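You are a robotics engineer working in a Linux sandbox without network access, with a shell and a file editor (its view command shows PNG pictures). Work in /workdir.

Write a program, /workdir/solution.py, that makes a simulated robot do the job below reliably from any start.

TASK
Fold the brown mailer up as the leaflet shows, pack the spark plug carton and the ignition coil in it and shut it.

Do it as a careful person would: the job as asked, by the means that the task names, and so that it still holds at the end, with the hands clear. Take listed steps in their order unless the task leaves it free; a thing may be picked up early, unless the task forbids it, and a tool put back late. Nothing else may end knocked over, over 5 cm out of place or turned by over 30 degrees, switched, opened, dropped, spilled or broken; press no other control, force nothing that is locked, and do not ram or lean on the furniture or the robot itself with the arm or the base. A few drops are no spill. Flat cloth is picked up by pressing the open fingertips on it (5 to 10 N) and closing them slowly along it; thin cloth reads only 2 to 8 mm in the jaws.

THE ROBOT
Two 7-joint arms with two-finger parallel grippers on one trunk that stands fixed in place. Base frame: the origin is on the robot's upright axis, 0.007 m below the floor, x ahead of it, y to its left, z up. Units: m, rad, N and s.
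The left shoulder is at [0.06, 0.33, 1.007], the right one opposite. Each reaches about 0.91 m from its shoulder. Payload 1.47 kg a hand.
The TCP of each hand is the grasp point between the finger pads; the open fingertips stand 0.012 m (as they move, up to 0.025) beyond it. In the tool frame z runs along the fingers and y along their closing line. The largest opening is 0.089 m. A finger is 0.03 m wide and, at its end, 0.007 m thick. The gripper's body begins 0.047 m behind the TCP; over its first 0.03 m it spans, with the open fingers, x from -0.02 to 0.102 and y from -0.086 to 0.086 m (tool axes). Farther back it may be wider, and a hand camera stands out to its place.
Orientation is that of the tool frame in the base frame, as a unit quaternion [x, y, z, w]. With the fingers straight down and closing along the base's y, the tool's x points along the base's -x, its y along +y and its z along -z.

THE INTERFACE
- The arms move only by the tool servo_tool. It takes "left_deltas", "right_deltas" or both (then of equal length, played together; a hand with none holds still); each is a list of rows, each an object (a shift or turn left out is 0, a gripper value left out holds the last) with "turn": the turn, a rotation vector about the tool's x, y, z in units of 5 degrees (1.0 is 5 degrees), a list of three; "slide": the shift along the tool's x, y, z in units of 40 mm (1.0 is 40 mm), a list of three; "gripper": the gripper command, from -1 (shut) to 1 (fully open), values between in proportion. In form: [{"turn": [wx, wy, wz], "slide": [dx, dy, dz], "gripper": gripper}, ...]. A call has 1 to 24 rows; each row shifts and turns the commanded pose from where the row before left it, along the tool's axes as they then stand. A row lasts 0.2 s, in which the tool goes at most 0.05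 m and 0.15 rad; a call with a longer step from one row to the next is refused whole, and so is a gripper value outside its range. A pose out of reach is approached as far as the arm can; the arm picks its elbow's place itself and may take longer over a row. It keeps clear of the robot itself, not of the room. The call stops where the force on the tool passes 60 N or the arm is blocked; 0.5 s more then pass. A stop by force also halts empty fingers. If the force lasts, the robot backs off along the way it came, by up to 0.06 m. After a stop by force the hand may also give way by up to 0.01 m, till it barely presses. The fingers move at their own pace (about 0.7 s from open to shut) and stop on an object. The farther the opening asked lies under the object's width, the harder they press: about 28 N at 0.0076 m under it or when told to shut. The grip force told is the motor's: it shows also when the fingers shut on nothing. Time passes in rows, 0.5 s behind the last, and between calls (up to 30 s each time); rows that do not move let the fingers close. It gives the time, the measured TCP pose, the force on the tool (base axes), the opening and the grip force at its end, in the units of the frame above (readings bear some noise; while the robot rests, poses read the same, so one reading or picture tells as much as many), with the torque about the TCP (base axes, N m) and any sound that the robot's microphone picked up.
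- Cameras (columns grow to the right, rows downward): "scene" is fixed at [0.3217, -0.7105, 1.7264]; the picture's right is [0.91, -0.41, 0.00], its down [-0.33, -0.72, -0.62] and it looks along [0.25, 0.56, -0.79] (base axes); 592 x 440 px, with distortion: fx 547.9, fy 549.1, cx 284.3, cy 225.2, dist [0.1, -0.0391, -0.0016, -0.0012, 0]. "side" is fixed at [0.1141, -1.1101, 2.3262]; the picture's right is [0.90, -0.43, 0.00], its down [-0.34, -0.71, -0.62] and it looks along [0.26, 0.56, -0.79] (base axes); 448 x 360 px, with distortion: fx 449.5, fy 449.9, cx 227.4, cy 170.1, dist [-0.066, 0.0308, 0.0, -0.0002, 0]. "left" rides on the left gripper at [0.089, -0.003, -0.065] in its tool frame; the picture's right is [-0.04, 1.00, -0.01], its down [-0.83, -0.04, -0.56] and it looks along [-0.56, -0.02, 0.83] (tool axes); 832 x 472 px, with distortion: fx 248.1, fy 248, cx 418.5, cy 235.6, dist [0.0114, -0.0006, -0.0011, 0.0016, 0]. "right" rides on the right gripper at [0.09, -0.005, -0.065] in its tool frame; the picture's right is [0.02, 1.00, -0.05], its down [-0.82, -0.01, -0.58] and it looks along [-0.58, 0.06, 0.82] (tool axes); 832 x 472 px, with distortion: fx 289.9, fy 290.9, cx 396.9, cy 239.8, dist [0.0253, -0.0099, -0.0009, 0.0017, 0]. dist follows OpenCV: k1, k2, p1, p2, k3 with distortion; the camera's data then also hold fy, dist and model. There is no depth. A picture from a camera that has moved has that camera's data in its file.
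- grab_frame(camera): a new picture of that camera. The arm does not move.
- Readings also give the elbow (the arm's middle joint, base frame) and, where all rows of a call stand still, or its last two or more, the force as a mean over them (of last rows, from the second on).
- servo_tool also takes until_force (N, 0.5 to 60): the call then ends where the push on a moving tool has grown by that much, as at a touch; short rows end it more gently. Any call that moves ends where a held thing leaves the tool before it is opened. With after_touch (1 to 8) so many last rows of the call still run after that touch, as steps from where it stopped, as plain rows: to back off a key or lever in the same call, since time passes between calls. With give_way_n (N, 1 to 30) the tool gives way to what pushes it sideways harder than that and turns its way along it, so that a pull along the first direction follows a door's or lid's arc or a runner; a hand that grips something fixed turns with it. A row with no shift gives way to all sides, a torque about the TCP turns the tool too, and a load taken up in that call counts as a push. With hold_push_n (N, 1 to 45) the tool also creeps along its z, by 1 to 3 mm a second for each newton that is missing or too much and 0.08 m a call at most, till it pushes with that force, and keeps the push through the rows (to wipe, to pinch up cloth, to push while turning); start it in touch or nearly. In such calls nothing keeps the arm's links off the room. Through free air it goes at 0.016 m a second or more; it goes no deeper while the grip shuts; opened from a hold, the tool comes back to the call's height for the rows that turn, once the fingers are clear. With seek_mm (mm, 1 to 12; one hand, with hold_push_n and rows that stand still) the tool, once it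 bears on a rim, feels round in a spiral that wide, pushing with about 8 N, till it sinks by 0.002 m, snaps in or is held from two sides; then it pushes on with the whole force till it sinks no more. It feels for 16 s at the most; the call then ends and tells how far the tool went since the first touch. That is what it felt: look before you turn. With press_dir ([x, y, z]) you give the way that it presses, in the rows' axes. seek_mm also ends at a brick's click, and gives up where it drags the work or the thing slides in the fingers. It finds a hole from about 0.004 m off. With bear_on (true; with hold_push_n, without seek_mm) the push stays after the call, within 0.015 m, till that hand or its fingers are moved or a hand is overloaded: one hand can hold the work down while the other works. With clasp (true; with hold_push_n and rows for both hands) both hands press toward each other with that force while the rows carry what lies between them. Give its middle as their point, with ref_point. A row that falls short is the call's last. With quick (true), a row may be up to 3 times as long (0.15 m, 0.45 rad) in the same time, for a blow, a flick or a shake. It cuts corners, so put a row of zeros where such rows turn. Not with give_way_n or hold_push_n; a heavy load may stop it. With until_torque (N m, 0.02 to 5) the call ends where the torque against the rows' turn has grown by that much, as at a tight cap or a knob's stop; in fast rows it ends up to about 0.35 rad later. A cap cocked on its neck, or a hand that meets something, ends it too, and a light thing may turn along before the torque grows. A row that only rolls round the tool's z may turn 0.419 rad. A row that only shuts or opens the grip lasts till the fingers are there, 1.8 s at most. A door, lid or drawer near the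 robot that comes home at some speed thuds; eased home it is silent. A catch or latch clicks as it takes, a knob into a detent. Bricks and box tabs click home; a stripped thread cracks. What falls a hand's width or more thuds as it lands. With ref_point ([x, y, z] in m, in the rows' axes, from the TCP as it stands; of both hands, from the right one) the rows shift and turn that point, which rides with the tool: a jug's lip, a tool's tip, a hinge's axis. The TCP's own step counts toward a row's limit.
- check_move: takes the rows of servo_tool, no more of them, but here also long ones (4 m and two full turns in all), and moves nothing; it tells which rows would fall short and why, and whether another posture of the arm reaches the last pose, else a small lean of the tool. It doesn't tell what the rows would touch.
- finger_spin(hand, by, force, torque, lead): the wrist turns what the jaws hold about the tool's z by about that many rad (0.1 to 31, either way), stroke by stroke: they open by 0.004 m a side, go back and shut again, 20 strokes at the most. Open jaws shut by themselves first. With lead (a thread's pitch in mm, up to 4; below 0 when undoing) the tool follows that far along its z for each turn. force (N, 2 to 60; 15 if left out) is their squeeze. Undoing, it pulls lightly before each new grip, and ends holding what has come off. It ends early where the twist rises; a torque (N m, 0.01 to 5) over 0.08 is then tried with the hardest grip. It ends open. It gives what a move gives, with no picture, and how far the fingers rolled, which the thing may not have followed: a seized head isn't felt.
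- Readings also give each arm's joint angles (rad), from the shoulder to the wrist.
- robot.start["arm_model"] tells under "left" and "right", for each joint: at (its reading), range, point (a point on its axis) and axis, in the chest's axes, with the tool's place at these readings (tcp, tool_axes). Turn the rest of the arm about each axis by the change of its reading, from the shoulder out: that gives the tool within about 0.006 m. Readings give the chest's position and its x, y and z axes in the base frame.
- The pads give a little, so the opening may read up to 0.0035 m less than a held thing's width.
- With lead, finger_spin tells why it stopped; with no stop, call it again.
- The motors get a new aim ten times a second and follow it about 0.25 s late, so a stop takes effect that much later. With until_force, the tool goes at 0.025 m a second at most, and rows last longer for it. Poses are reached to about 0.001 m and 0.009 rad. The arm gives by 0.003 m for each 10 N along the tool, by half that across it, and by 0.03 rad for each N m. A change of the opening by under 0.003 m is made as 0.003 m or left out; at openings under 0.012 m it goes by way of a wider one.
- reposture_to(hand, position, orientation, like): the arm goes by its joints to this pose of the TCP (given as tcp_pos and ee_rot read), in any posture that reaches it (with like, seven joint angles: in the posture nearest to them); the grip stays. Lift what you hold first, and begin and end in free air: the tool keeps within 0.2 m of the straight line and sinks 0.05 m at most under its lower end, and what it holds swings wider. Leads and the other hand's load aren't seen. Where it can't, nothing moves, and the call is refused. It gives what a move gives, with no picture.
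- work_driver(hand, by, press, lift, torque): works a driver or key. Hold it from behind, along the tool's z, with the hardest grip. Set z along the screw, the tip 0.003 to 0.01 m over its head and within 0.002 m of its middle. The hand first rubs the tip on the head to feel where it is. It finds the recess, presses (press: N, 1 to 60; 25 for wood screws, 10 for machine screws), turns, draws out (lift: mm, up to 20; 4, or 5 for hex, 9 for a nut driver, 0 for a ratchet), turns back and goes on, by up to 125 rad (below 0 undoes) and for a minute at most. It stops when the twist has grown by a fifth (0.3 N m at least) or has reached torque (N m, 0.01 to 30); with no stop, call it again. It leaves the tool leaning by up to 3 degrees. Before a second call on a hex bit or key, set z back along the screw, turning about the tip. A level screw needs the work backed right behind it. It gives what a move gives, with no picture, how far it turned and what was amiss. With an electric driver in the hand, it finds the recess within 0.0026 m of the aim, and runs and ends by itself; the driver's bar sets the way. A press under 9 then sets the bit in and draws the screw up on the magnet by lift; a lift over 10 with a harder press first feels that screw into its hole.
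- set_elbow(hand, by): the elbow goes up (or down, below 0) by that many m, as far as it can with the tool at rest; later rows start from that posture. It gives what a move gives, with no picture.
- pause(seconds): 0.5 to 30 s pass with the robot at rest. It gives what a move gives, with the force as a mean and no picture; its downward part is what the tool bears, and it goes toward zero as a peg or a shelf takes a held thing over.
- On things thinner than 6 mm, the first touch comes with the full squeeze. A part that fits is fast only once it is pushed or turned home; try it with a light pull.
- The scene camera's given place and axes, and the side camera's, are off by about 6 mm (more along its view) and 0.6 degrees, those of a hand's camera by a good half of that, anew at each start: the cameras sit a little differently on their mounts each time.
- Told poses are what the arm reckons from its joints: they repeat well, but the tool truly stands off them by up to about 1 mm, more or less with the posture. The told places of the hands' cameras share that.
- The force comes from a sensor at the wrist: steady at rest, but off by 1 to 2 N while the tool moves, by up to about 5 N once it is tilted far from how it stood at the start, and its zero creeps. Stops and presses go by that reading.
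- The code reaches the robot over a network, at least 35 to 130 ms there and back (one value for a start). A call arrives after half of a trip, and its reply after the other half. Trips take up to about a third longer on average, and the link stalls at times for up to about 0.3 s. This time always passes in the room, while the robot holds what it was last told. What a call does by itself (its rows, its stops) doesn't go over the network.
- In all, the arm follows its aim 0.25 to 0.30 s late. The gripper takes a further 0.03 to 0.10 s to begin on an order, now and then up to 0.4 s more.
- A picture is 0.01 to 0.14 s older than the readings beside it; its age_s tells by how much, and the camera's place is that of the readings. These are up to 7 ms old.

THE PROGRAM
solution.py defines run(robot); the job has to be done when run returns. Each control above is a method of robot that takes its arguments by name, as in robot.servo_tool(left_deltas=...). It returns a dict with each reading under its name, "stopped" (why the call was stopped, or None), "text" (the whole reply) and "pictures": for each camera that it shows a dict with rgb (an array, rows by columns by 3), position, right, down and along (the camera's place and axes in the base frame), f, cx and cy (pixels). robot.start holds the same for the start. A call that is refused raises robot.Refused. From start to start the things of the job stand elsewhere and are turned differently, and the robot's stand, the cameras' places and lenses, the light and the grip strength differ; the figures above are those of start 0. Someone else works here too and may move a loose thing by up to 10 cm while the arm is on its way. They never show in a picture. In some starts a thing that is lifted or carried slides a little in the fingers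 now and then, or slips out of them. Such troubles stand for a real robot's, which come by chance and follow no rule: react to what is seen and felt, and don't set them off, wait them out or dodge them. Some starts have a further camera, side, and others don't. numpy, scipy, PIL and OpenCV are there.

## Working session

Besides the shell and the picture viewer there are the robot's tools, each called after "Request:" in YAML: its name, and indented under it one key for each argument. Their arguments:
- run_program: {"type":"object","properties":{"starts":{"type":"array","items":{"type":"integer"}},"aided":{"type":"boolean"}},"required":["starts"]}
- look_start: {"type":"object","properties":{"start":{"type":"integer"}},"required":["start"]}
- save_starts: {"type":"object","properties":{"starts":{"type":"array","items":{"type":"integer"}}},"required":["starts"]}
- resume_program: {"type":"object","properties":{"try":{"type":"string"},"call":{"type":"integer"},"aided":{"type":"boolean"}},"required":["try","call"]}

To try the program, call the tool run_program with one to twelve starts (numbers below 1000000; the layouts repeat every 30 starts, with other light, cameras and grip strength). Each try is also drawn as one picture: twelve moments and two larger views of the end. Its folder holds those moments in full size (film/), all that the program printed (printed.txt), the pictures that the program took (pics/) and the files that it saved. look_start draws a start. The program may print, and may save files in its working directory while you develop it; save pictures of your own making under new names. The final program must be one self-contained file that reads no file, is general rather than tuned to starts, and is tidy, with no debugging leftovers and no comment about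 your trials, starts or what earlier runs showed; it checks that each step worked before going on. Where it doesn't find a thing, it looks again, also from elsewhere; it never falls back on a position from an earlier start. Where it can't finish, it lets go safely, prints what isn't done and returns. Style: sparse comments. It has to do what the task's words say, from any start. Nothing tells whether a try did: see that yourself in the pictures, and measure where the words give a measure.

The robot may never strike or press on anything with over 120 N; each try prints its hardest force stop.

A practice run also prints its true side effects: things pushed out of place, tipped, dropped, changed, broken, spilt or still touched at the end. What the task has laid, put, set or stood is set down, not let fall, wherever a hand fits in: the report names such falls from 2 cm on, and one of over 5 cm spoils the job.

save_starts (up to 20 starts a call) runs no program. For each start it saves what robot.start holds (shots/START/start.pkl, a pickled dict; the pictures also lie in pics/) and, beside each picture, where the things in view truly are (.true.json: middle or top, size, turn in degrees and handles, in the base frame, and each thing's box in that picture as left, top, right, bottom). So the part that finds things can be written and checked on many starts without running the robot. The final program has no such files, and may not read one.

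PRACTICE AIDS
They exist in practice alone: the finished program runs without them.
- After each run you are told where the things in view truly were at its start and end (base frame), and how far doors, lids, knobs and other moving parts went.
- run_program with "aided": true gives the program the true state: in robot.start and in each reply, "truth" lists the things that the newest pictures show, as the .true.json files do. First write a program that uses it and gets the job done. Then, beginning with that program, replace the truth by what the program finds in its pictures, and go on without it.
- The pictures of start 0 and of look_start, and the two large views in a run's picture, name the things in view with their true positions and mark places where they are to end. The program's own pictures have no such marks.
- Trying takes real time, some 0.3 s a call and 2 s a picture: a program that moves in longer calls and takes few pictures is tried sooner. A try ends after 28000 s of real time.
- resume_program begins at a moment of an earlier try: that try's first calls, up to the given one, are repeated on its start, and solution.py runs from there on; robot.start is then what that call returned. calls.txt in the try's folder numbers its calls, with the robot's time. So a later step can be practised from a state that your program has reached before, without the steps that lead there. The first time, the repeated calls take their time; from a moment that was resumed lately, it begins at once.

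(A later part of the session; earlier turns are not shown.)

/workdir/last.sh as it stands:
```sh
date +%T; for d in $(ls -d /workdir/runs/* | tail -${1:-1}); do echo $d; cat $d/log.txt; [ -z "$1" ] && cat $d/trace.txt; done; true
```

```bash
cd /workdir && sh last.sh | cut -c1-110; tail -1 runs/024*/calls.txt
```

```text
06:58:59
/workdir/runs/024_start7
begin call 1 t 238.1 [0.547, -0.022, 0.739] -88.0 0 bw=83 fw=90 l=2 lbe=90 lfe=90 liw=39 low=90 lwt=81 rbe=80 
squeezed 8.0 call 4 t 241.7 [0.547, -0.021, 0.742] -88.0 2 bw=85 fw=92 lbe=90 lfe=90 liw=109 low=90 lwt=71 rbe
pushed call 6 t 243.8 [0.547, -0.023, 0.739] -89.0 0 bw=85 fw=90 lbe=90 lfe=90 liw=109 low=90 lwt=71 rbe=80 rf
squeezed 8.0 call 8 t 246.5 [0.548, -0.021, 0.744] -88.0 2 bw=85 fw=92 lbe=90 lfe=90 liw=109 low=90 lwt=71 rbe
pushed call 10 t 248.7 [0.548, -0.024, 0.741] -89.0 1 bw=85 fw=92 lbe=90 lfe=90 liw=109 low=90 lwt=71 rbe=80 r
squeezed 8.0 call 12 t 251.4 [0.548, -0.02, 0.744] -88.0 2 bw=85 fw=92 lbe=90 lfe=90 liw=109 low=90 lwt=71 rbe
pushed call 14 t 253.5 [0.548, -0.023, 0.741] -89.0 1 bw=85 fw=92 lbe=90 lfe=90 liw=109 low=90 lwt=71 rbe=80 r
squeezed 8.0 call 16 t 256.2 [0.548, -0.02, 0.744] -88.0 2 bw=84 fw=92 lbe=90 lfe=90 liw=109 low=90 lwt=71 rbe
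pushed call 18 t 258.3 [0.548, -0.024, 0.74] -89.0 1 bw=84 fw=92 lbe=90 lfe=90 liw=109 low=90 lwt=72 rbe=80 rf
squeezed 8.0 call 20 t 261.1 [0.548, -0.021, 0.743] -88.0 2 bw=84 fw=92 lbe=90 lfe=90 liw=109 low=90 lwt=71 rb
pushed call 22 t 263.2 [0.548, -0.024, 0.74] -89.0 1 bw=84 fw=92 lbe=90 lfe=90 liw=109 low=90 lwt=71 rbe=80 rf
rolled call 25 t 264.7 [0.547, -0.021, 0.739] -88.0 0 fw=90 l=2 lbe=82 lfe=87 liw=65 low=51 lwt=47 rbe=80 rfe=
free call 30 t 277.6 [0.547, -0.022, 0.739] -88.0 0 lbe=81 lfe=85 liw=65 low=50 lwt=47 rbe=80 rfe=82 riw=1 row
pinch 2.4
pinched call 32 t 281.8 [0.548, -0.021, 0.74] -88.0 0 bw=82 fw=89 l=2 lbe=80 lfe=86 liw=65 low=50 lwt=47 rbe=8
tipped call 35 t 284.5 [0.55, -0.019, 0.754] -88.0 9 bw=82 fw=90 l=2 lbe=80 lfe=87 liw=65 low=50 lwt=47 rfe=82
side up call 40 t 290.5 [0.549, -0.02, 0.739] -88.0 0 fw=90 lbe=80 lfe=87 liw=65 low=50 lwt=47 rbe=90 rfe=90 r
side rest call 43 t 293.6 [0.549, -0.021, 0.739] -88.0 0 bw=82 fw=90 l=2 lbe=80 lfe=87 liw=65 low=50 lwt=47 rf
before roll call 45 t 298.4 [0.549, -0.021, 0.739] -88.0 0 bw=82 fw=90 lbe=80 lfe=87 liw=65 low=50 lwt=47 rfe=
squeezed 8.0 call 49 t 306.7 [0.55, -0.022, 0.745] -88.0 3 fw=92 lbe=81 lfe=88 liw=65 low=49 lwt=47 rbe=90 rfe
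pushed call 51 t 308.8 [0.549, -0.019, 0.739] -87.0 0 fw=90 lbe=81 lfe=87 liw=65 low=49 lwt=47 rbe=90 rfe=90 r
squeezed 8.0 call 53 t 311.5 [0.551, -0.022, 0.745] -88.0 3 fw=92 lbe=81 lfe=88 liw=65 low=49 lwt=47 rbe=90 rf
pushed call 55 t 313.6 [0.55, -0.02, 0.739] -88.0 0 fw=89 lbe=81 lfe=86 liw=65 low=49 lwt=47 rbe=90 rfe=90 riw
squeezed 7.7 call 57 t 316.4 [0.55, -0.022, 0.744] -88.0 2 fw=92 lbe=81 lfe=88 liw=65 low=49 lwt=47 rbe=90 rfe
pushed call 59 t 318.5 [0.549, -0.02, 0.739] -88.0 0 fw=90 lbe=81 lfe=87 liw=65 low=49 lwt=47 rbe=90 rfe=90 ri
squeezed 7.7 call 61 t 321.2 [0.549, -0.021, 0.743] -88.0 2 fw=92 lbe=81 lfe=88 liw=65 low=49 lwt=47 rbe=90 rf
pushed call 63 t 323.4 [0.549, -0.02, 0.739] -88.0 0 fw=90 lbe=81 lfe=86 liw=65 low=49 lwt=47 rbe=90 rfe=90 ri
squeezed 7.7 call 65 t 326.1 [0.55, -0.022, 0.744] -88.0 2 fw=92 lbe=81 lfe=88 liw=65 low=49 lwt=47 rbe=90 rfe
pushed call 67 t 328.2 [0.549, -0.02, 0.739] -88.0 0 fw=90 lbe=81 lfe=86 liw=65 low=49 lwt=47 rbe=90 rfe=90 ri
rolled call 70 t 329.8 [0.549, -0.021, 0.74] -88.0 0 fw=90 lbe=81 lfe=86 liw=65 low=49 lwt=47 rbe=82 rfe=87 ri
free call 77 t 343.4 [0.549, -0.021, 0.739] -88.0 0 lbe=81 lfe=85 liw=65 low=49 lwt=47 rbe=81 rfe=85 riw=69 ro
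239.3 l tip -75.8 -5.5 21.7 | err 0.2 0.5 -0.3 -0 -0 -0 | F -0.7 0.4 3.4 | w 33.2 | q 0.4 0.5 0.1 2.0 -0.2 0.6
241.7 l tip -88.8 -6.8 20.8 | err -2.3 -0.8 -5.2 0 -0 -1 | F -2.4 1.3 -3.5 | w 8.0 | q 0.4 0.5 0.1 2.0 -0.2 0.
243.8 l tip -86.5 -5.0 17.1 | err -0.0 1.0 9.1 -0 0 -0 | F -7.3 -5.3 19.3 | w 8.0 | q 0.4 0.5 0.1 2.0 -0.2 0.6
246.5 l tip -88.5 -6.1 20.9 | err -2.0 -0.1 -5.1 -0 -0 -1 | F -2.4 -0.3 -5.7 | w 8.0 | q 0.4 0.5 0.1 2.0 -0.2 
248.7 l tip -86.2 -4.9 16.0 | err 0.3 1.1 8.0 -1 0 0 | F -6.2 -6.3 17.6 | w 8.0 | q 0.4 0.5 0.1 2.0 -0.1 0.6 -
251.4 l tip -89.0 -6.0 20.0 | err -2.5 0.0 -6.0 -0 -0 -1 | F -1.9 0.6 -5.8 | w 8.0 | q 0.4 0.5 0.1 2.0 -0.1 0.
253.5 l tip -86.6 -4.9 15.5 | err -0.1 1.1 7.5 -1 0 -0 | F -6.2 -5.0 15.9 | w 8.0 | q 0.4 0.5 0.1 2.0 -0.1 0.6
256.2 l tip -89.4 -6.1 19.8 | err -2.9 -0.1 -6.2 0 -0 -1 | F -2.2 1.0 -6.0 | w 8.0 | q 0.4 0.5 0.1 2.0 -0.1 0.
258.3 l tip -86.0 -4.8 15.1 | err 0.5 1.2 7.1 -1 0 0 | F -6.5 -5.8 15.8 | w 8.0 | q 0.4 0.5 0.1 2.0 -0.1 0.6 -
261.1 l tip -88.5 -6.1 20.3 | err -2.0 -0.1 -5.7 -0 -0 -1 | F -2.1 0.2 -4.8 | w 8.0 | q 0.4 0.5 0.1 2.0 -0.2 0
263.2 l tip -86.2 -4.6 16.5 | err 0.3 1.4 8.5 -1 0 -0 | F -6.8 -6.4 18.3 | w 8.0 | q 0.4 0.5 0.1 2.0 -0.1 0.6 
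264.7 l tip -86.4 -7.1 87.1 | err 0.1 -1.1 -2.9 0 -0 -0 | F 0.1 -0.4 -0.2 | w 29.9 | q 0.4 0.3 0.1 2.0 -0.1 0.
268.6 l tip -240.3 -8.9 150.2 | err -0.3 1.1 0.2 -0 0 -0 | F 0.4 -0.1 0.1 | w 0.0 | q 0.2 0.1 -0.0 2.1 0.2 0.9
271.4 r tip 240.2 -10.5 150.3 | err 0.2 -0.5 0.3 0 -0 -0 | F 0.4 0.1 -0.3 | w 0.0 | q -0.3 0.1 0.4 2.1 0.2 0.9
276.8 r tip 239.6 -9.8 149.8 | err -0.4 0.2 -0.2 0 -0 0 | F 0.7 0.3 -0.3 | w 0.0 | q -0.5 0.1 0.6 2.1 0.1 0.9 
276.8 l tip -240.3 -8.1 150.4 | err -0.3 1.9 0.4 -0 -0 -0 | F 0.2 -0.0 0.0 | w 0.0 | q 0.3 0.1 -0.1 2.1 0.2 0.
277.6 r tip 239.9 -9.6 150.1 | err -0.1 0.4 0.1 0 -0 0 | F 0.6 0.4 -0.3 | w 0.0 | q -0.5 0.1 0.6 2.1 0.1 0.9 -
277.6 l tip -240.1 -8.3 150.9 | err -0.1 1.7 0.9 -0 -0 -0 | F 0.4 -0.2 -0.1 | w 0.0 | q 0.3 0.1 -0.1 2.1 0.2 0
281.8 l tip -45.5 -55.3 28.4 | err -0.5 0.9 0.4 -0 -0 -0 | F 0.1 -0.3 0.1 | w 2.4 | q 0.6 0.4 -0.0 2.1 0.2 0.6
284.5 l tip -50.5 -54.9 35.3 | err -0.2 1.3 0.1 -1 -0 -0 | F 0.6 -0.4 -0.5 | w 2.4 | q 0.5 0.4 0.1 2.2 0.5 0.5
284.5 r tip 234.8 -14.6 16.6 | err 0.1 0.4 0.1 0 -0 0 | F 1.1 -0.0 -0.1 | w 0.0 | q -0.8 0.7 0.6 2.0 0.6 0.9 -
285.7 r tip 198.1 -14.4 16.4 | err 0.1 0.6 0.2 0 -0 0 | F 1.2 -0.0 -0.3 | w 0.0 | q -0.7 0.7 0.6 2.1 0.7 0.8 -
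287.5 l tip -45.8 -56.0 28.3 | err -0.8 0.2 0.3 -0 -0 -0 | F -0.6 0.3 0.3 | w 2.4 | q 0.6 0.4 -0.0 2.1 0.2 0.6
290.5 r tip 89.1 -15.2 96.1 | err -0.2 -0.2 0.1 -0 -0 0 | F 1.9 0.4 -0.6 | w 0.0 | q -0.3 0.3 0.6 2.1 0.4 0.7 
293.6 r tip 233.6 -14.2 68.8 | err -1.1 0.8 0.3 -0 -0 0 | F 1.0 -0.1 -0.3 | w 0.0 | q -0.8 0.5 0.6 2.1 0.7 1.0
298.4 r tip 219.8 -4.6 61.1 | err -0.2 1.4 1.1 0 -0 -0 | F 0.3 0.1 -0.2 | w 48.5 | q -0.5 0.3 0.7 2.2 -0.3 0.7
302.7 r tip 70.2 -5.3 36.5 | err -0.8 0.7 2.5 0 -0 -0 | F 1.0 -0.0 3.5 | w 45.6 | q -0.1 0.5 0.6 2.0 -0.5 0.7 
304.2 r tip 76.0 -5.9 22.6 | err 0.0 0.1 0.6 0 -0 0 | F 0.2 -0.0 1.2 | w 32.0 | q -0.1 0.5 0.6 2.0 -0.5 0.7 -2
306.7 r tip 87.2 -5.0 24.6 | err 0.7 1.0 -1.4 0 -0 0 | F 1.3 1.3 -4.8 | w 8.0 | q -0.1 0.5 0.6 2.0 -0.5 0.7 -2
308.8 r tip 85.1 -4.1 17.2 | err -1.4 1.9 9.2 1 -0 -0 | F 3.3 -5.0 16.2 | w 8.0 | q -0.1 0.5 0.6 2.0 -0.5 0.7 
311.5 r tip 87.6 -5.1 24.5 | err 1.1 0.9 -1.5 -0 -0 0 | F 1.8 0.8 -4.4 | w 8.0 | q -0.1 0.5 0.6 2.0 -0.5 0.7 -
313.6 r tip 85.6 -3.6 16.2 | err -0.9 2.4 8.2 0 -0 0 | F 4.2 -5.9 13.8 | w 8.0 | q -0.1 0.5 0.6 2.0 -0.5 0.7 -
316.4 r tip 87.3 -5.4 24.7 | err 0.8 0.6 -1.3 0 -0 1 | F 0.4 0.3 -3.3 | w 7.7 | q -0.1 0.5 0.6 2.0 -0.5 0.7 -2
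318.5 r tip 85.5 -4.6 19.2 | err -1.0 1.4 11.2 0 1 0 | F 4.6 -7.9 21.5 | w 8.0 | q -0.1 0.5 0.6 2.0 -0.5 0.7 -
321.2 r tip 86.7 -5.7 24.5 | err 0.2 0.3 -1.5 0 -0 0 | F 0.4 -0.0 -3.2 | w 7.7 | q -0.1 0.5 0.6 2.0 -0.5 0.7 -
323.4 r tip 85.5 -4.5 19.7 | err -1.0 1.5 11.7 0 1 0 | F 4.4 -6.7 21.6 | w 8.0 | q -0.1 0.5 0.6 2.0 -0.5 0.7 -
326.1 r tip 87.3 -5.5 24.2 | err 0.8 0.5 -1.8 -0 -0 0 | F 1.0 0.9 -4.2 | w 7.7 | q -0.1 0.5 0.6 2.0 -0.5 0.7 -
328.2 r tip 85.8 -4.2 17.9 | err -0.7 1.8 9.9 0 1 0 | F 5.1 -5.9 19.6 | w 8.0 | q -0.1 0.5 0.6 2.0 -0.5 0.7 -2
329.8 r tip 87.0 -5.8 89.9 | err 0.5 0.2 -0.1 -0 -0 0 | F 1.3 0.3 -0.6 | w 29.9 | q -0.2 0.4 0.7 2.0 -0.4 0.8 
333.7 r tip 240.1 -9.8 149.7 | err 0.1 0.2 -0.3 0 -0 0 | F 0.5 0.3 -0.1 | w 0.0 | q -0.4 0.1 0.5 2.1 0.1 0.9 -
337.2 l tip -239.5 -9.0 150.7 | err 0.5 1.0 0.7 -0 0 -0 | F -0.1 -0.1 -0.4 | w 0.0 | q 0.4 0.1 -0.2 2.1 0.2 0.
342.6 r tip 239.9 -9.4 149.4 | err -0.1 0.6 -0.6 0 -0 0 | F 0.7 0.3 -0.2 | w 0.0 | q -0.2 0.1 0.3 2.1 0.2 0.9 
343.4 r tip 240.2 -9.1 149.6 | err 0.2 0.9 -0.4 0 -0 0 | F 0.9 -0.0 -0.2 | w 0.0 | q -0.2 0.1 0.3 2.1 0.2 1.0 
206 343.8 s grab_frame
```

```bash
cd /workdir && cat dev/m0_motion.py
```

```text
import re

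import cv2
import numpy as np
from scipy.spatial.transform import Rotation

RIGHT, LEFT = 1, -1
NAME = {RIGHT: 'right', LEFT: 'left'}
SHOULDER = {RIGHT: np.array([60., -330.]), LEFT: np.array([60., 330.])}
OPEN = 88.8


class Trouble(Exception):
    """A step did not work."""


def unit(v):
    v = np.asarray(v, float)
    return v / np.linalg.norm(v)


def sin(deg):
    return np.sin(np.radians(deg))


def cos(deg):
    return np.cos(np.radians(deg))


def bearing(v):
    return np.degrees(np.arctan2(v[1], v[0]))


def wrap(deg):
    return (deg + 180) % 360 - 180


def turn(rotvec):
    return cv2.Rodrigues(np.radians(np.asarray(rotvec, float)))[0]


def spin(deg):
    return np.array([[cos(deg), -sin(deg)], [sin(deg), cos(deg)]])


def steps(a, b, size):
    return np.linspace(a, b, int(abs(b - a) / size) + 2)[1:]


def axes(pose):
    return turn([-pose[5], pose[4], 0]) @ turn([0, 0, pose[3]]) @ np.diag([1., -1., -1.])


def tip_length(gap):
    return np.sqrt(55 ** 2 - (gap / 2 - 9) ** 2) - 29.9


def tcp(pose):
    return pose[:3] - axes(pose)[:, 2] * tip_length(pose[6])


class Arm:
    def __init__(self, model, chest):
        self.at, self.range = np.array(model['at']), np.array(model['range'])
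        self.points = np.array(model['point']) + chest
        self.axis = np.array([unit(a) for a in model['axis']])
        self.tcp = np.array(model['tcp']) + chest
        self.tool = Rotation.from_matrix(np.array(model['tool_axes']).T).as_matrix()

    def forward(self, q):
        turns = Rotation.from_rotvec(self.axis * (q - self.at)[:, None]).as_matrix()
        R, shift, points, axis = np.eye(3), np.zeros(3), np.zeros((7, 3)), np.zeros((7, 3))
        for i in range(7):
            points[i], axis[i] = R @ self.points[i] + shift, R @ self.axis[i]
            R = R @ turns[i]
            shift = points[i] - R @ self.points[i]
        return R @ self.tcp + shift, R @ self.tool, points, axis

    def joints(self, pose):
        """Joint angles for a pose, with the elbow straight up."""
        goal, R = tcp(pose) / 1000, axes(pose)
        q = np.array([np.radians(bearing(goal - self.points[0])), 0, 0, 2, 0, 1.1, 0])
        for _ in range(40):
            p, tool, points, axis = self.forward(q)
            error = np.r_[goal - p, .3 * Rotation.from_matrix(R @ tool.T).as_rotvec()]
            J = np.vstack([np.cross(axis, p - points).T, .3 * axis.T]) * [1, 1, 0, 1, 1, 1, 1]
            step = J.T @ np.linalg.solve(J @ J.T + 1e-5 * np.eye(6), error)
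            q += step * min(1, .4 / (abs(step).max() + 1e-9))
        q[6] = np.radians(wrap(np.degrees(q[6])))
        return np.clip(q, *self.range.T)


class Hands:
    def __init__(self, robot):
        self.robot, self.reply, self.clicks = robot, robot.start, 0
        self.arm = {s: Arm(self.reply['arm_model'][NAME[s]], self.reply['chest position']) for s in NAME}
        self.pose = {s: self.measured(s) for s in NAME}

    def read(self, s, what):
        return np.array(self.reply[f'{NAME[s]}_{what}'], float)

    def measured(self, s):
        R = Rotation.from_quat(self.read(s, 'ee_rot')).as_matrix()
        gap = float(np.clip(self.read(s, 'width') * 1000, 0, OPEN))
        flat = np.hypot(R[0, 2], R[1, 2]) + 1e-12
        lean = -R[:2, 2] / flat * bearing([-R[2, 2], flat])
        az = bearing(turn([lean[1], -lean[0], 0]) @ R[:, 0])
        near = self.pose[s][3] if hasattr(self, 'pose') else 20 * s
        tip = self.read(s, 'tcp_pos') * 1000 + R[:, 2] * tip_length(gap)
        return np.r_[tip, near + wrap(az - near), lean, gap]

    def rows(self, ways, speed):
        count = max(map(len, ways.values()))
        at, out = {s: self.pose[s] for s in ways}, []
        for k in range(count):
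            to = {s: way[min(k, len(way) - 1)] for s, way in ways.items()}
            need = 0
            for s in ways:
                d = to[s] - at[s]
                far = max(np.linalg.norm(d[:3]), np.linalg.norm(tcp(to[s]) - tcp(at[s])))
                need = max(need, far / (.2 * speed), np.linalg.norm(d[3:6]) / 7.5, abs(d[6]) / 20)
            n = int(need) + 1
            out += [{s: at[s] + (to[s] - at[s]) * i / n for s in ways} for i in range(1, n + 1)]
            at = to
        return out

    def move(self, ways, speed=200, settle=0, **options):
        rows = self.rows(ways, speed)
        rows += rows[-1:] * settle
        while rows:
            deltas = {s: [] for s in ways}
            for row in rows[:24]:
                for s, to in row.items():
                    R = axes(self.pose[s])
                    delta = {'slide': (R.T @ (tcp(to) - tcp(self.pose[s])) / 40).tolist(),
                             'turn': (Rotation.from_matrix(R.T @ axes(to)).as_rotvec(degrees=True) / 5).tolist()}
                    if abs(to[6] - self.pose[s][6]) > 1e-6:
                        delta['gripper'] = float(np.clip(2 * to[6] / OPEN - 1, -1, 1))
                    deltas[s].append(delta)
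                    self.pose[s] = to
            self.reply = self.robot.servo_tool(**{NAME[s] + '_deltas': d for s, d in deltas.items()}, **options)
            trace(self, ways, options)  #DBG
            stopped = self.reply['stopped']
            self.clicks += sum(line.count('click') for line in self.reply['text'].split('\n') if line.startswith('heard'))
            for s in ways:
                self.track(s, stopped, options)
            if not stopped:
                rows = rows[24:]
            elif 'left the tool' in stopped:
                row = re.search(r'row (\d+)', stopped)
                rows = rows[int(row[1]) - 1 if row else min(len(rows), 24) - 1:]
            elif 'until_force' in options:
                return False
            else:
                raise Trouble(f'a move was stopped: {stopped}')
        return True

    def track(self, s, stopped, options):
        """Rows are relative, so the pose last commanded has to be kept known."""
        error = np.r_[(self.measured(s) - self.pose[s])[:6], 0]
        free = np.linalg.norm(self.read(s, 'wrist_force')) < 3.5
        if stopped or free and np.linalg.norm(error) > 2.5:
            self.pose[s] = self.pose[s] + error
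        elif 'hold_push_n' in options:
            self.pose[s] = self.pose[s] + error - np.r_[self.read(s, 'wrist_force') * [.15, .15, .3], 0, 0, 0, 0]

    def reposture(self, s, pose):
        pose = np.r_[pose[:6], self.pose[s][6]]
        self.reply = self.robot.reposture_to(
            hand=NAME[s], position=(tcp(pose) / 1000).tolist(), like=self.arm[s].joints(pose).tolist(),
            orientation=Rotation.from_matrix(axes(pose)).as_quat().tolist())
        self.pose[s] = pose
        trace(self, [s], {})  #DBG
        self.track(s, None, {})

    def go(self, s, *poses, **options):
        return self.move({s: poses}, **options)

    def raised(self, s, by):
        return self.pose[s] + [0, 0, by, 0, 0, 0, 0]

    def bear(self, s, force):
        down = unit(np.r_[.3 * unit(SHOULDER[s] - self.pose[s][:2]), -1])
        self.go(s, self.pose[s], settle=4, hold_push_n=force, bear_on=True,
                press_dir=(axes(self.pose[s]).T @ down).tolist())

    def elbow_up(self, s):
        if abs(self.read(s, 'joint angles')[2]) > .35:
            self.reply = self.robot.set_elbow(hand=NAME[s], by=.3)
            trace(self, [s], {})  #DBG

    def wait(self, seconds):
        self.reply = self.robot.pause(seconds=seconds)


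class Frame:
    """The mailer's axes: x to its right, y toward its lid, z up from the table."""

    def __init__(self, origin, yaw):
        self.origin, self.yaw = np.array(origin, float), yaw

    def point(self, p):
        return self.origin + np.asarray(p, float) @ turn([0, 0, self.yaw]).T

    def local(self, p):
        return (np.asarray(p, float) - self.origin) @ turn([0, 0, self.yaw])

    def pose(self, s, tip, az=0, lean=(0, 0), gap=0, corner=(0, 0)):
        """A pose given for the right hand; it is mirrored for the left one."""
        pose = np.r_[self.point([s * tip[0], tip[1], tip[2]]), self.yaw + 90 + s * (az - 90),
                     spin(self.yaw) @ [s * lean[0], lean[1]], gap]
        pose[:3] -= axes(pose) @ [corner[0], s * corner[1], 0]
        return pose

    def against(self, s, point, normal, az=0, lean=(0, 0)):
        """The pose in which the shut fingertips just touch a face."""
        pose = self.pose(s, point, az, lean)
        normal = turn([0, 0, self.yaw]) @ unit([s * normal[0], normal[1], normal[2]])
        pose[:3] += normal * (abs(normal @ axes(pose)) @ [13.7, 4.2, -2.3] + 2.3)
        return pose
```

```bash
cd /workdir && cat dev/m2_fold.py dev/dbg.py dev/aid.py && ls dev runs && cat last.sh mk.sh
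```

```text
class Job:
    def __init__(self, robot):
        self.hands = Hands(robot)

    def at(self, s, *args, **options):
        return self.box.pose(s, *args, **options)

    def parked(self, s, az=0):
        return self.at(s, (240, -10, 150), az, (10, 0))

    def hold(self, s, x, y, lean=(10, 0), force=25, above=10, gap=0):
        hands = self.hands
        at = lambda z: self.at(s, (x, y, z), 0, lean, gap, (14, 0))
        hands.go(s, at(85), at(above))
        hands.go(s, at(-8), speed=15, until_force=6)
        hands.bear(s, force)

    def hold_flap(self, s):
        self.hold(s, 185, -4, (12, 0), gap=64)

    def let_go(self, s):
        self.hands.go(s, self.hands.raised(s, 85))

    def under_front(self, s, hinge, angle, x=40):
        radius = hinge + 110.6
        lean = float(np.clip(25 - (angle - 20) / 2, 0, 25))
        y = hinge - radius * cos(angle) - 1.2 * sin(angle) + 14 * sin(lean)
        return self.at(s, (x, y, radius * sin(angle) - 14 * cos(lean)), 90, (0, -lean), 0, (15, 0))

    def reach_under_front(self, s, x=40):
        pose = self.under_front(s, 0, 0, x)
        shift = lambda y, z: pose + np.r_[spin(self.box.yaw) @ [0, y], z, 0, 0, 0, 0]
        self.hands.go(s, shift(-20, 110), shift(-20, 25))
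        self.hands.go(s, shift(-20, 0), shift(3, 0), until_force=10)

    def crease_back(self, s):
        hands = self.hands
        self.hold(-s, 40, 78, (18, 4))
        self.reach_under_front(s, 55)
        hands.go(s, *[self.under_front(s, 56.2, a, 55) for a in steps(0, 58, 8)], settle=3)
        truth(self, 'base up')
        hands.go(s, *[self.under_front(s, 56.2, a, 55) for a in steps(58, 15, 15)])
        hands.go(s, self.at(s, (55, -140, 60), 90, (0, -25), 0, (15, 0)))
        truth(self, 'base rest')
        self.let_go(-s)

    def on_front(self, s, angle):
        return self.at(s, (40, -56.2 - 40 * cos(angle) - sin(angle), 1 + 40 * sin(angle) - cos(angle)), 90, corner=(15, 0))

    def fold_front(self, s, top=152):
        hands = self.hands
        self.hold(-s, 45, 14, (14, 0), above=35)
        self.look('held')
        self.reach_under_front(s)
        hands.go(s, *[self.under_front(s, -56.2, a) for a in steps(0, 90, 10)],
                 *[self.on_front(s, a) for a in steps(90, top, 10)])
        hands.wait(10)
        truth(self, 'front over')
        hands.go(s, *[self.on_front(s, a) for a in steps(top, 80, 15)], self.at(s, (40, -100, 50), 90), self.at(s, (40, -100, 90), 90))
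        truth(self, 'front rest')

    def on_back(self, s, angle, x=74, radius=195, off=8, az=180, lean=(48, -14)):
        along, normal = np.array([0, cos(angle), sin(angle)]), np.array([0, sin(angle), -cos(angle)])
        return self.box.against(s, [x, 56.2, 1.2] + radius * along + off * normal, normal, az, lean)

    def raise_back(self, s):
        hands = self.hands
        hands.go(s, self.parked(s, 180))
        hands.elbow_up(s)
        hands.go(s, self.at(s, (160, 200, 130), 180, (48, -14)), self.on_back(s, 18, 125, 200))
        hands.go(s, self.on_back(s, 18), *[self.on_back(s, a) for a in steps(18, 84, 8)], speed=120, settle=3)
        truth(self, 'back up')
        hands.go(s, *[self.on_back(s, a) for a in steps(84, 28, 12)])
        truth(self, 'back rest')
        self.let_go(-s)
        self.hold_flap(-s)

    def fold_back(self, s, top=152):
        hands = self.hands
        self.look('held')
        hands.go(s, *[self.on_back(s, a) for a in steps(28, 120, 8)], speed=150)
        truth(self, 'b120')
        hands.go(s, self.on_back(s, 135, 50, 150, 2, 180, (35, 0)), self.on_back(s, 135, 40, 100, 1, 90, (5, 5)),
                 self.on_back(s, 135, 40, 45, 1, 90, (0, 5)))
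        truth(self, 'b135')
        hands.go(s, self.on_back(s, top, 40, 30, 1, 90, (0, 5)), speed=40)
        hands.wait(10)
        truth(self, 'back over')
        hands.go(s, self.on_back(s, 120, 40, 40, 1, 90, (0, 5)), self.at(s, (60, 135, 50), 90, (15, 0)), speed=80)
        hands.go(s, self.at(s, (220, 135, 110), 90, (15, 0)))
        truth(self, 'back rest')

    def on_ear(self, s, end, angle, off=0, z=37):
        radius = np.interp(angle, (90, 140), (31, 38))
        off += 2 + 6.5 * abs(cos(angle))
        x = 86.7 + radius * cos(angle) + off * sin(angle)
        y = end * (56.2 - radius * sin(angle) + off * cos(angle))
        swing = np.interp(angle, (40, 130), (0, 22 if end > 0 else 0))
        lean = np.interp(angle, (40, 130), (56, 50))
        return self.at(s, (x, y, z), 180 - swing, (lean * cos(swing), -lean * sin(swing)), 0, (15, 0))

    def fold_ear(self, s, end, top=150):
        hands = self.hands
        at = lambda x, y, z: self.at(s, (x, end * y, z), 180, (56, 0), 0, (15, 0))
        hands.go(s, at(170, 0, 90), at(170, 105, 70), at(118, 105, 37), at(118, 64, 37))
        hands.go(s, *[self.on_ear(s, end, a) for a in steps(0, top, 12)], speed=60)
        hands.wait(4)
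        truth(self, 'ear over')
        hands.go(s, self.on_ear(s, end, 125, z=42), self.on_ear(s, end, 110, z=80), at(120, 0, 90), speed=100)
        truth(self, 'ear rest', ('scene', NAME[s]))

    def pinch_front(self, s):
        at = lambda z, gap: self.at(s, (45, -56.2, z), 0, (8, 0), gap)
        self.hands.go(s, at(90, 44), at(28, 44), at(28, 0), settle=3)
        log('pinch', self.hands.read(s, 'width') * 1000)

    def rolled(self, s, angle, pivot):
        x, z = np.array([pivot, 0]) + spin(-angle) @ [45 - pivot, 28]
        return self.at(s, (x, -56.2, z), 0, (8 + angle, 0))

    def under_side(self, s, angle):
        lean = np.interp(angle, (30, 90), (50, 25))
        off = np.interp(angle, (20, 60), (9, 4))
        return self.at(s, (89.5 + 102 * cos(angle) + off * sin(angle), -15, 1.2 + 102 * sin(angle) - off * cos(angle)),
                       180, (lean, 0), 0, (15, 0))

    def raise_side(self, s, pivot):
        hands = self.hands
        roll = bearing([pivot + 204, 50])
        beside = lambda z: self.at(s, (225, -15, z), 180, (50, 0), 0, (15, 0))
        hands.move({-s: [self.rolled(-s, roll, pivot)], s: [beside(90), beside(28)]}, settle=2)
        truth(self, 'tipped', ('scene', NAME[s]))
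        hands.go(s, self.under_side(s, 20))
        hands.go(-s, self.rolled(-s, 0, pivot), speed=60)
        hands.go(s, *[self.under_side(s, a) for a in steps(20, 100, 10)], speed=100, settle=3)
        truth(self, 'side up', ('scene', NAME[s]))
        hands.go(s, *[self.under_side(s, a) for a in steps(100, 40, 15)], beside(80))
        truth(self, 'side rest', ('scene', NAME[s]))

    def roll_side(self, s):
        hands = self.hands
        at = lambda x, z, gap=48: self.at(s, (x, -6, z), 270, (0, -4), gap)
        hands.go(s, at(240, 110), at(220, 60))
        self.look('before roll')
        hands.go(s, at(180, 62), at(150, 72), at(120, 78), at(98, 73), at(78, 64), at(73, 50), at(71, 34, 44), speed=60)
        self.lock_side(s)

    def lock_side(self, s):
        hands = self.hands
        at = lambda x, z, gap=48: self.at(s, (x, -6, z), 270, (0, -4), gap)
        hands.clicks = 0
        hands.go(s, at(76, 22, 34), speed=40)
        for _ in range(5):
            hands.go(s, at(79, 16, 27), at(82, 21, 21), at(84.5, 25, 15), at(86.5, 26, 0), speed=25, settle=3)
            truth(self, 'squeezed %.1f' % hands.measured(s)[6], (NAME[s],))
            if hands.measured(s)[6] < 10:
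                hands.go(s, at(86.5, 8, 0), speed=15, until_force=35)
                truth(self, 'pushed', (NAME[s],))
            if hands.clicks >= 2:
                break
        hands.go(s, at(86.5, 22, 24), at(86.5, 90, 30))
        truth(self, 'rolled', ('scene', NAME[s]))

LOG = open('log.txt', 'w')
JOB = []
def log(*a):
    print(*[np.round(x, 1).tolist() if isinstance(x, (np.ndarray, float)) else x for x in a], file=LOG); LOG.flush()
TR = open('trace.txt', 'w')
def trace(h, ways, options):
    r = h.reply
    ex = [l for l in r['text'].split('\n') if not l.startswith(('clock', 'left_', 'right_', 'chest', 'stops so', 'left joints', 'right joints'))]
    ex = [l for l in ex if 'force on the tool changed' not in l]
    if ex: log('  !', r['clock'], ex)
    b = JOB[0].box if JOB and getattr(JOB[0], 'box', None) else Frame([0, 0, 0], 0)
    f = lambda v, n=0: ' '.join('%.*f' % (n, x) for x in v)
    for s in ways:
        m = h.measured(s)
        print('%.1f' % r['clock'], NAME[s][0], 'tip', f(b.local(m[:3]), 1), '| err', f((m - h.pose[s])[:3] @ turn([0, 0, b.yaw]), 1), f((m - h.pose[s])[3:6]), '| F', f(h.read(s, 'wrist_force') @ turn([0, 0, b.yaw]), 1),
              '| w %.1f' % m[6], '| q', f(h.read(s, 'joint angles'), 1), '| el %.2f' % h.read(s, 'elbow')[1], 'STOP' if r['stopped'] else '', file=TR)
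    TR.flush()
class Counter:
    def __init__(self, robot): self.r = robot; self.n = 0; self.start = robot.start; self.Refused = robot.Refused; self.T = {}; self.note(robot.start)
    def note(self, r):
        if r.get('truth'):
            self.seen = [t['name'].replace('brown mailer ', '') for t in r['truth']]
            self.T.update(zip(self.seen, r['truth']))
    def __getattr__(self, k):
        def f(**a):
            self.n += 1; r = getattr(self.r, k)(**a); self.note(r); return r
        return f
def truth(job, tag='', cams=('scene',)):
    r = job.hands.robot; A = {}
    for c in cams:
        r.grab_frame(camera=c)
        A.update({''.join(w[0] for w in n.split()): r.T[n]['now'] for n in r.seen if r.T[n].get('now') is not None})
    m = r.T['brown mailer']
    log(tag, 'call', r.n, 't', job.hands.reply['clock'], m['centre'], m['yaw'], m.get('tilt'), ' '.join('%s=%.0f' % kv for kv in sorted(A.items()) if abs(kv[1]) > .5))
    return m

def look(self, tag='', cams=('scene',)):
    m = truth(self, tag, cams)
    self.box = Frame([m['centre'][0] * 1000, m['centre'][1] * 1000, self.z], m['yaw'])
Job.look = look
def begin(robot, z=738.2):
    job = Job(Counter(robot)); JOB.append(job); job.z = z; job.look('begin'); return job, job.hands
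dev:
aid.py
base.py
dbg.py
e1.py
e2.py
e3.py
m0_motion.py
m2_fold.py
x_back.py
x_click.py
x_ears.py
x_side.py
x_walls.py

runs:
003_start0
004_start24
005_start12
006_start12
007_start12
008_start12
009_start12
010_start12
011_start12
012_start12
013_start12
014_start12
015_start12
016_start102
016_start132
016_start42
016_start72
017_start12
018_start7
019_start7
020_start7
021_start7
022_start7
023_start7
024_start7
date +%T; for d in $(ls -d /workdir/runs/* | tail -${1:-1}); do echo $d; cat $d/log.txt; [ -z "$1" ] && cat $d/trace.txt; done; true
cd /workdir; cat dev/m0_motion.py dev/dbg.py dev/m2_fold.py dev/aid.py dev/$1.py > solution.py; python3 -m py_compile solution.py
```

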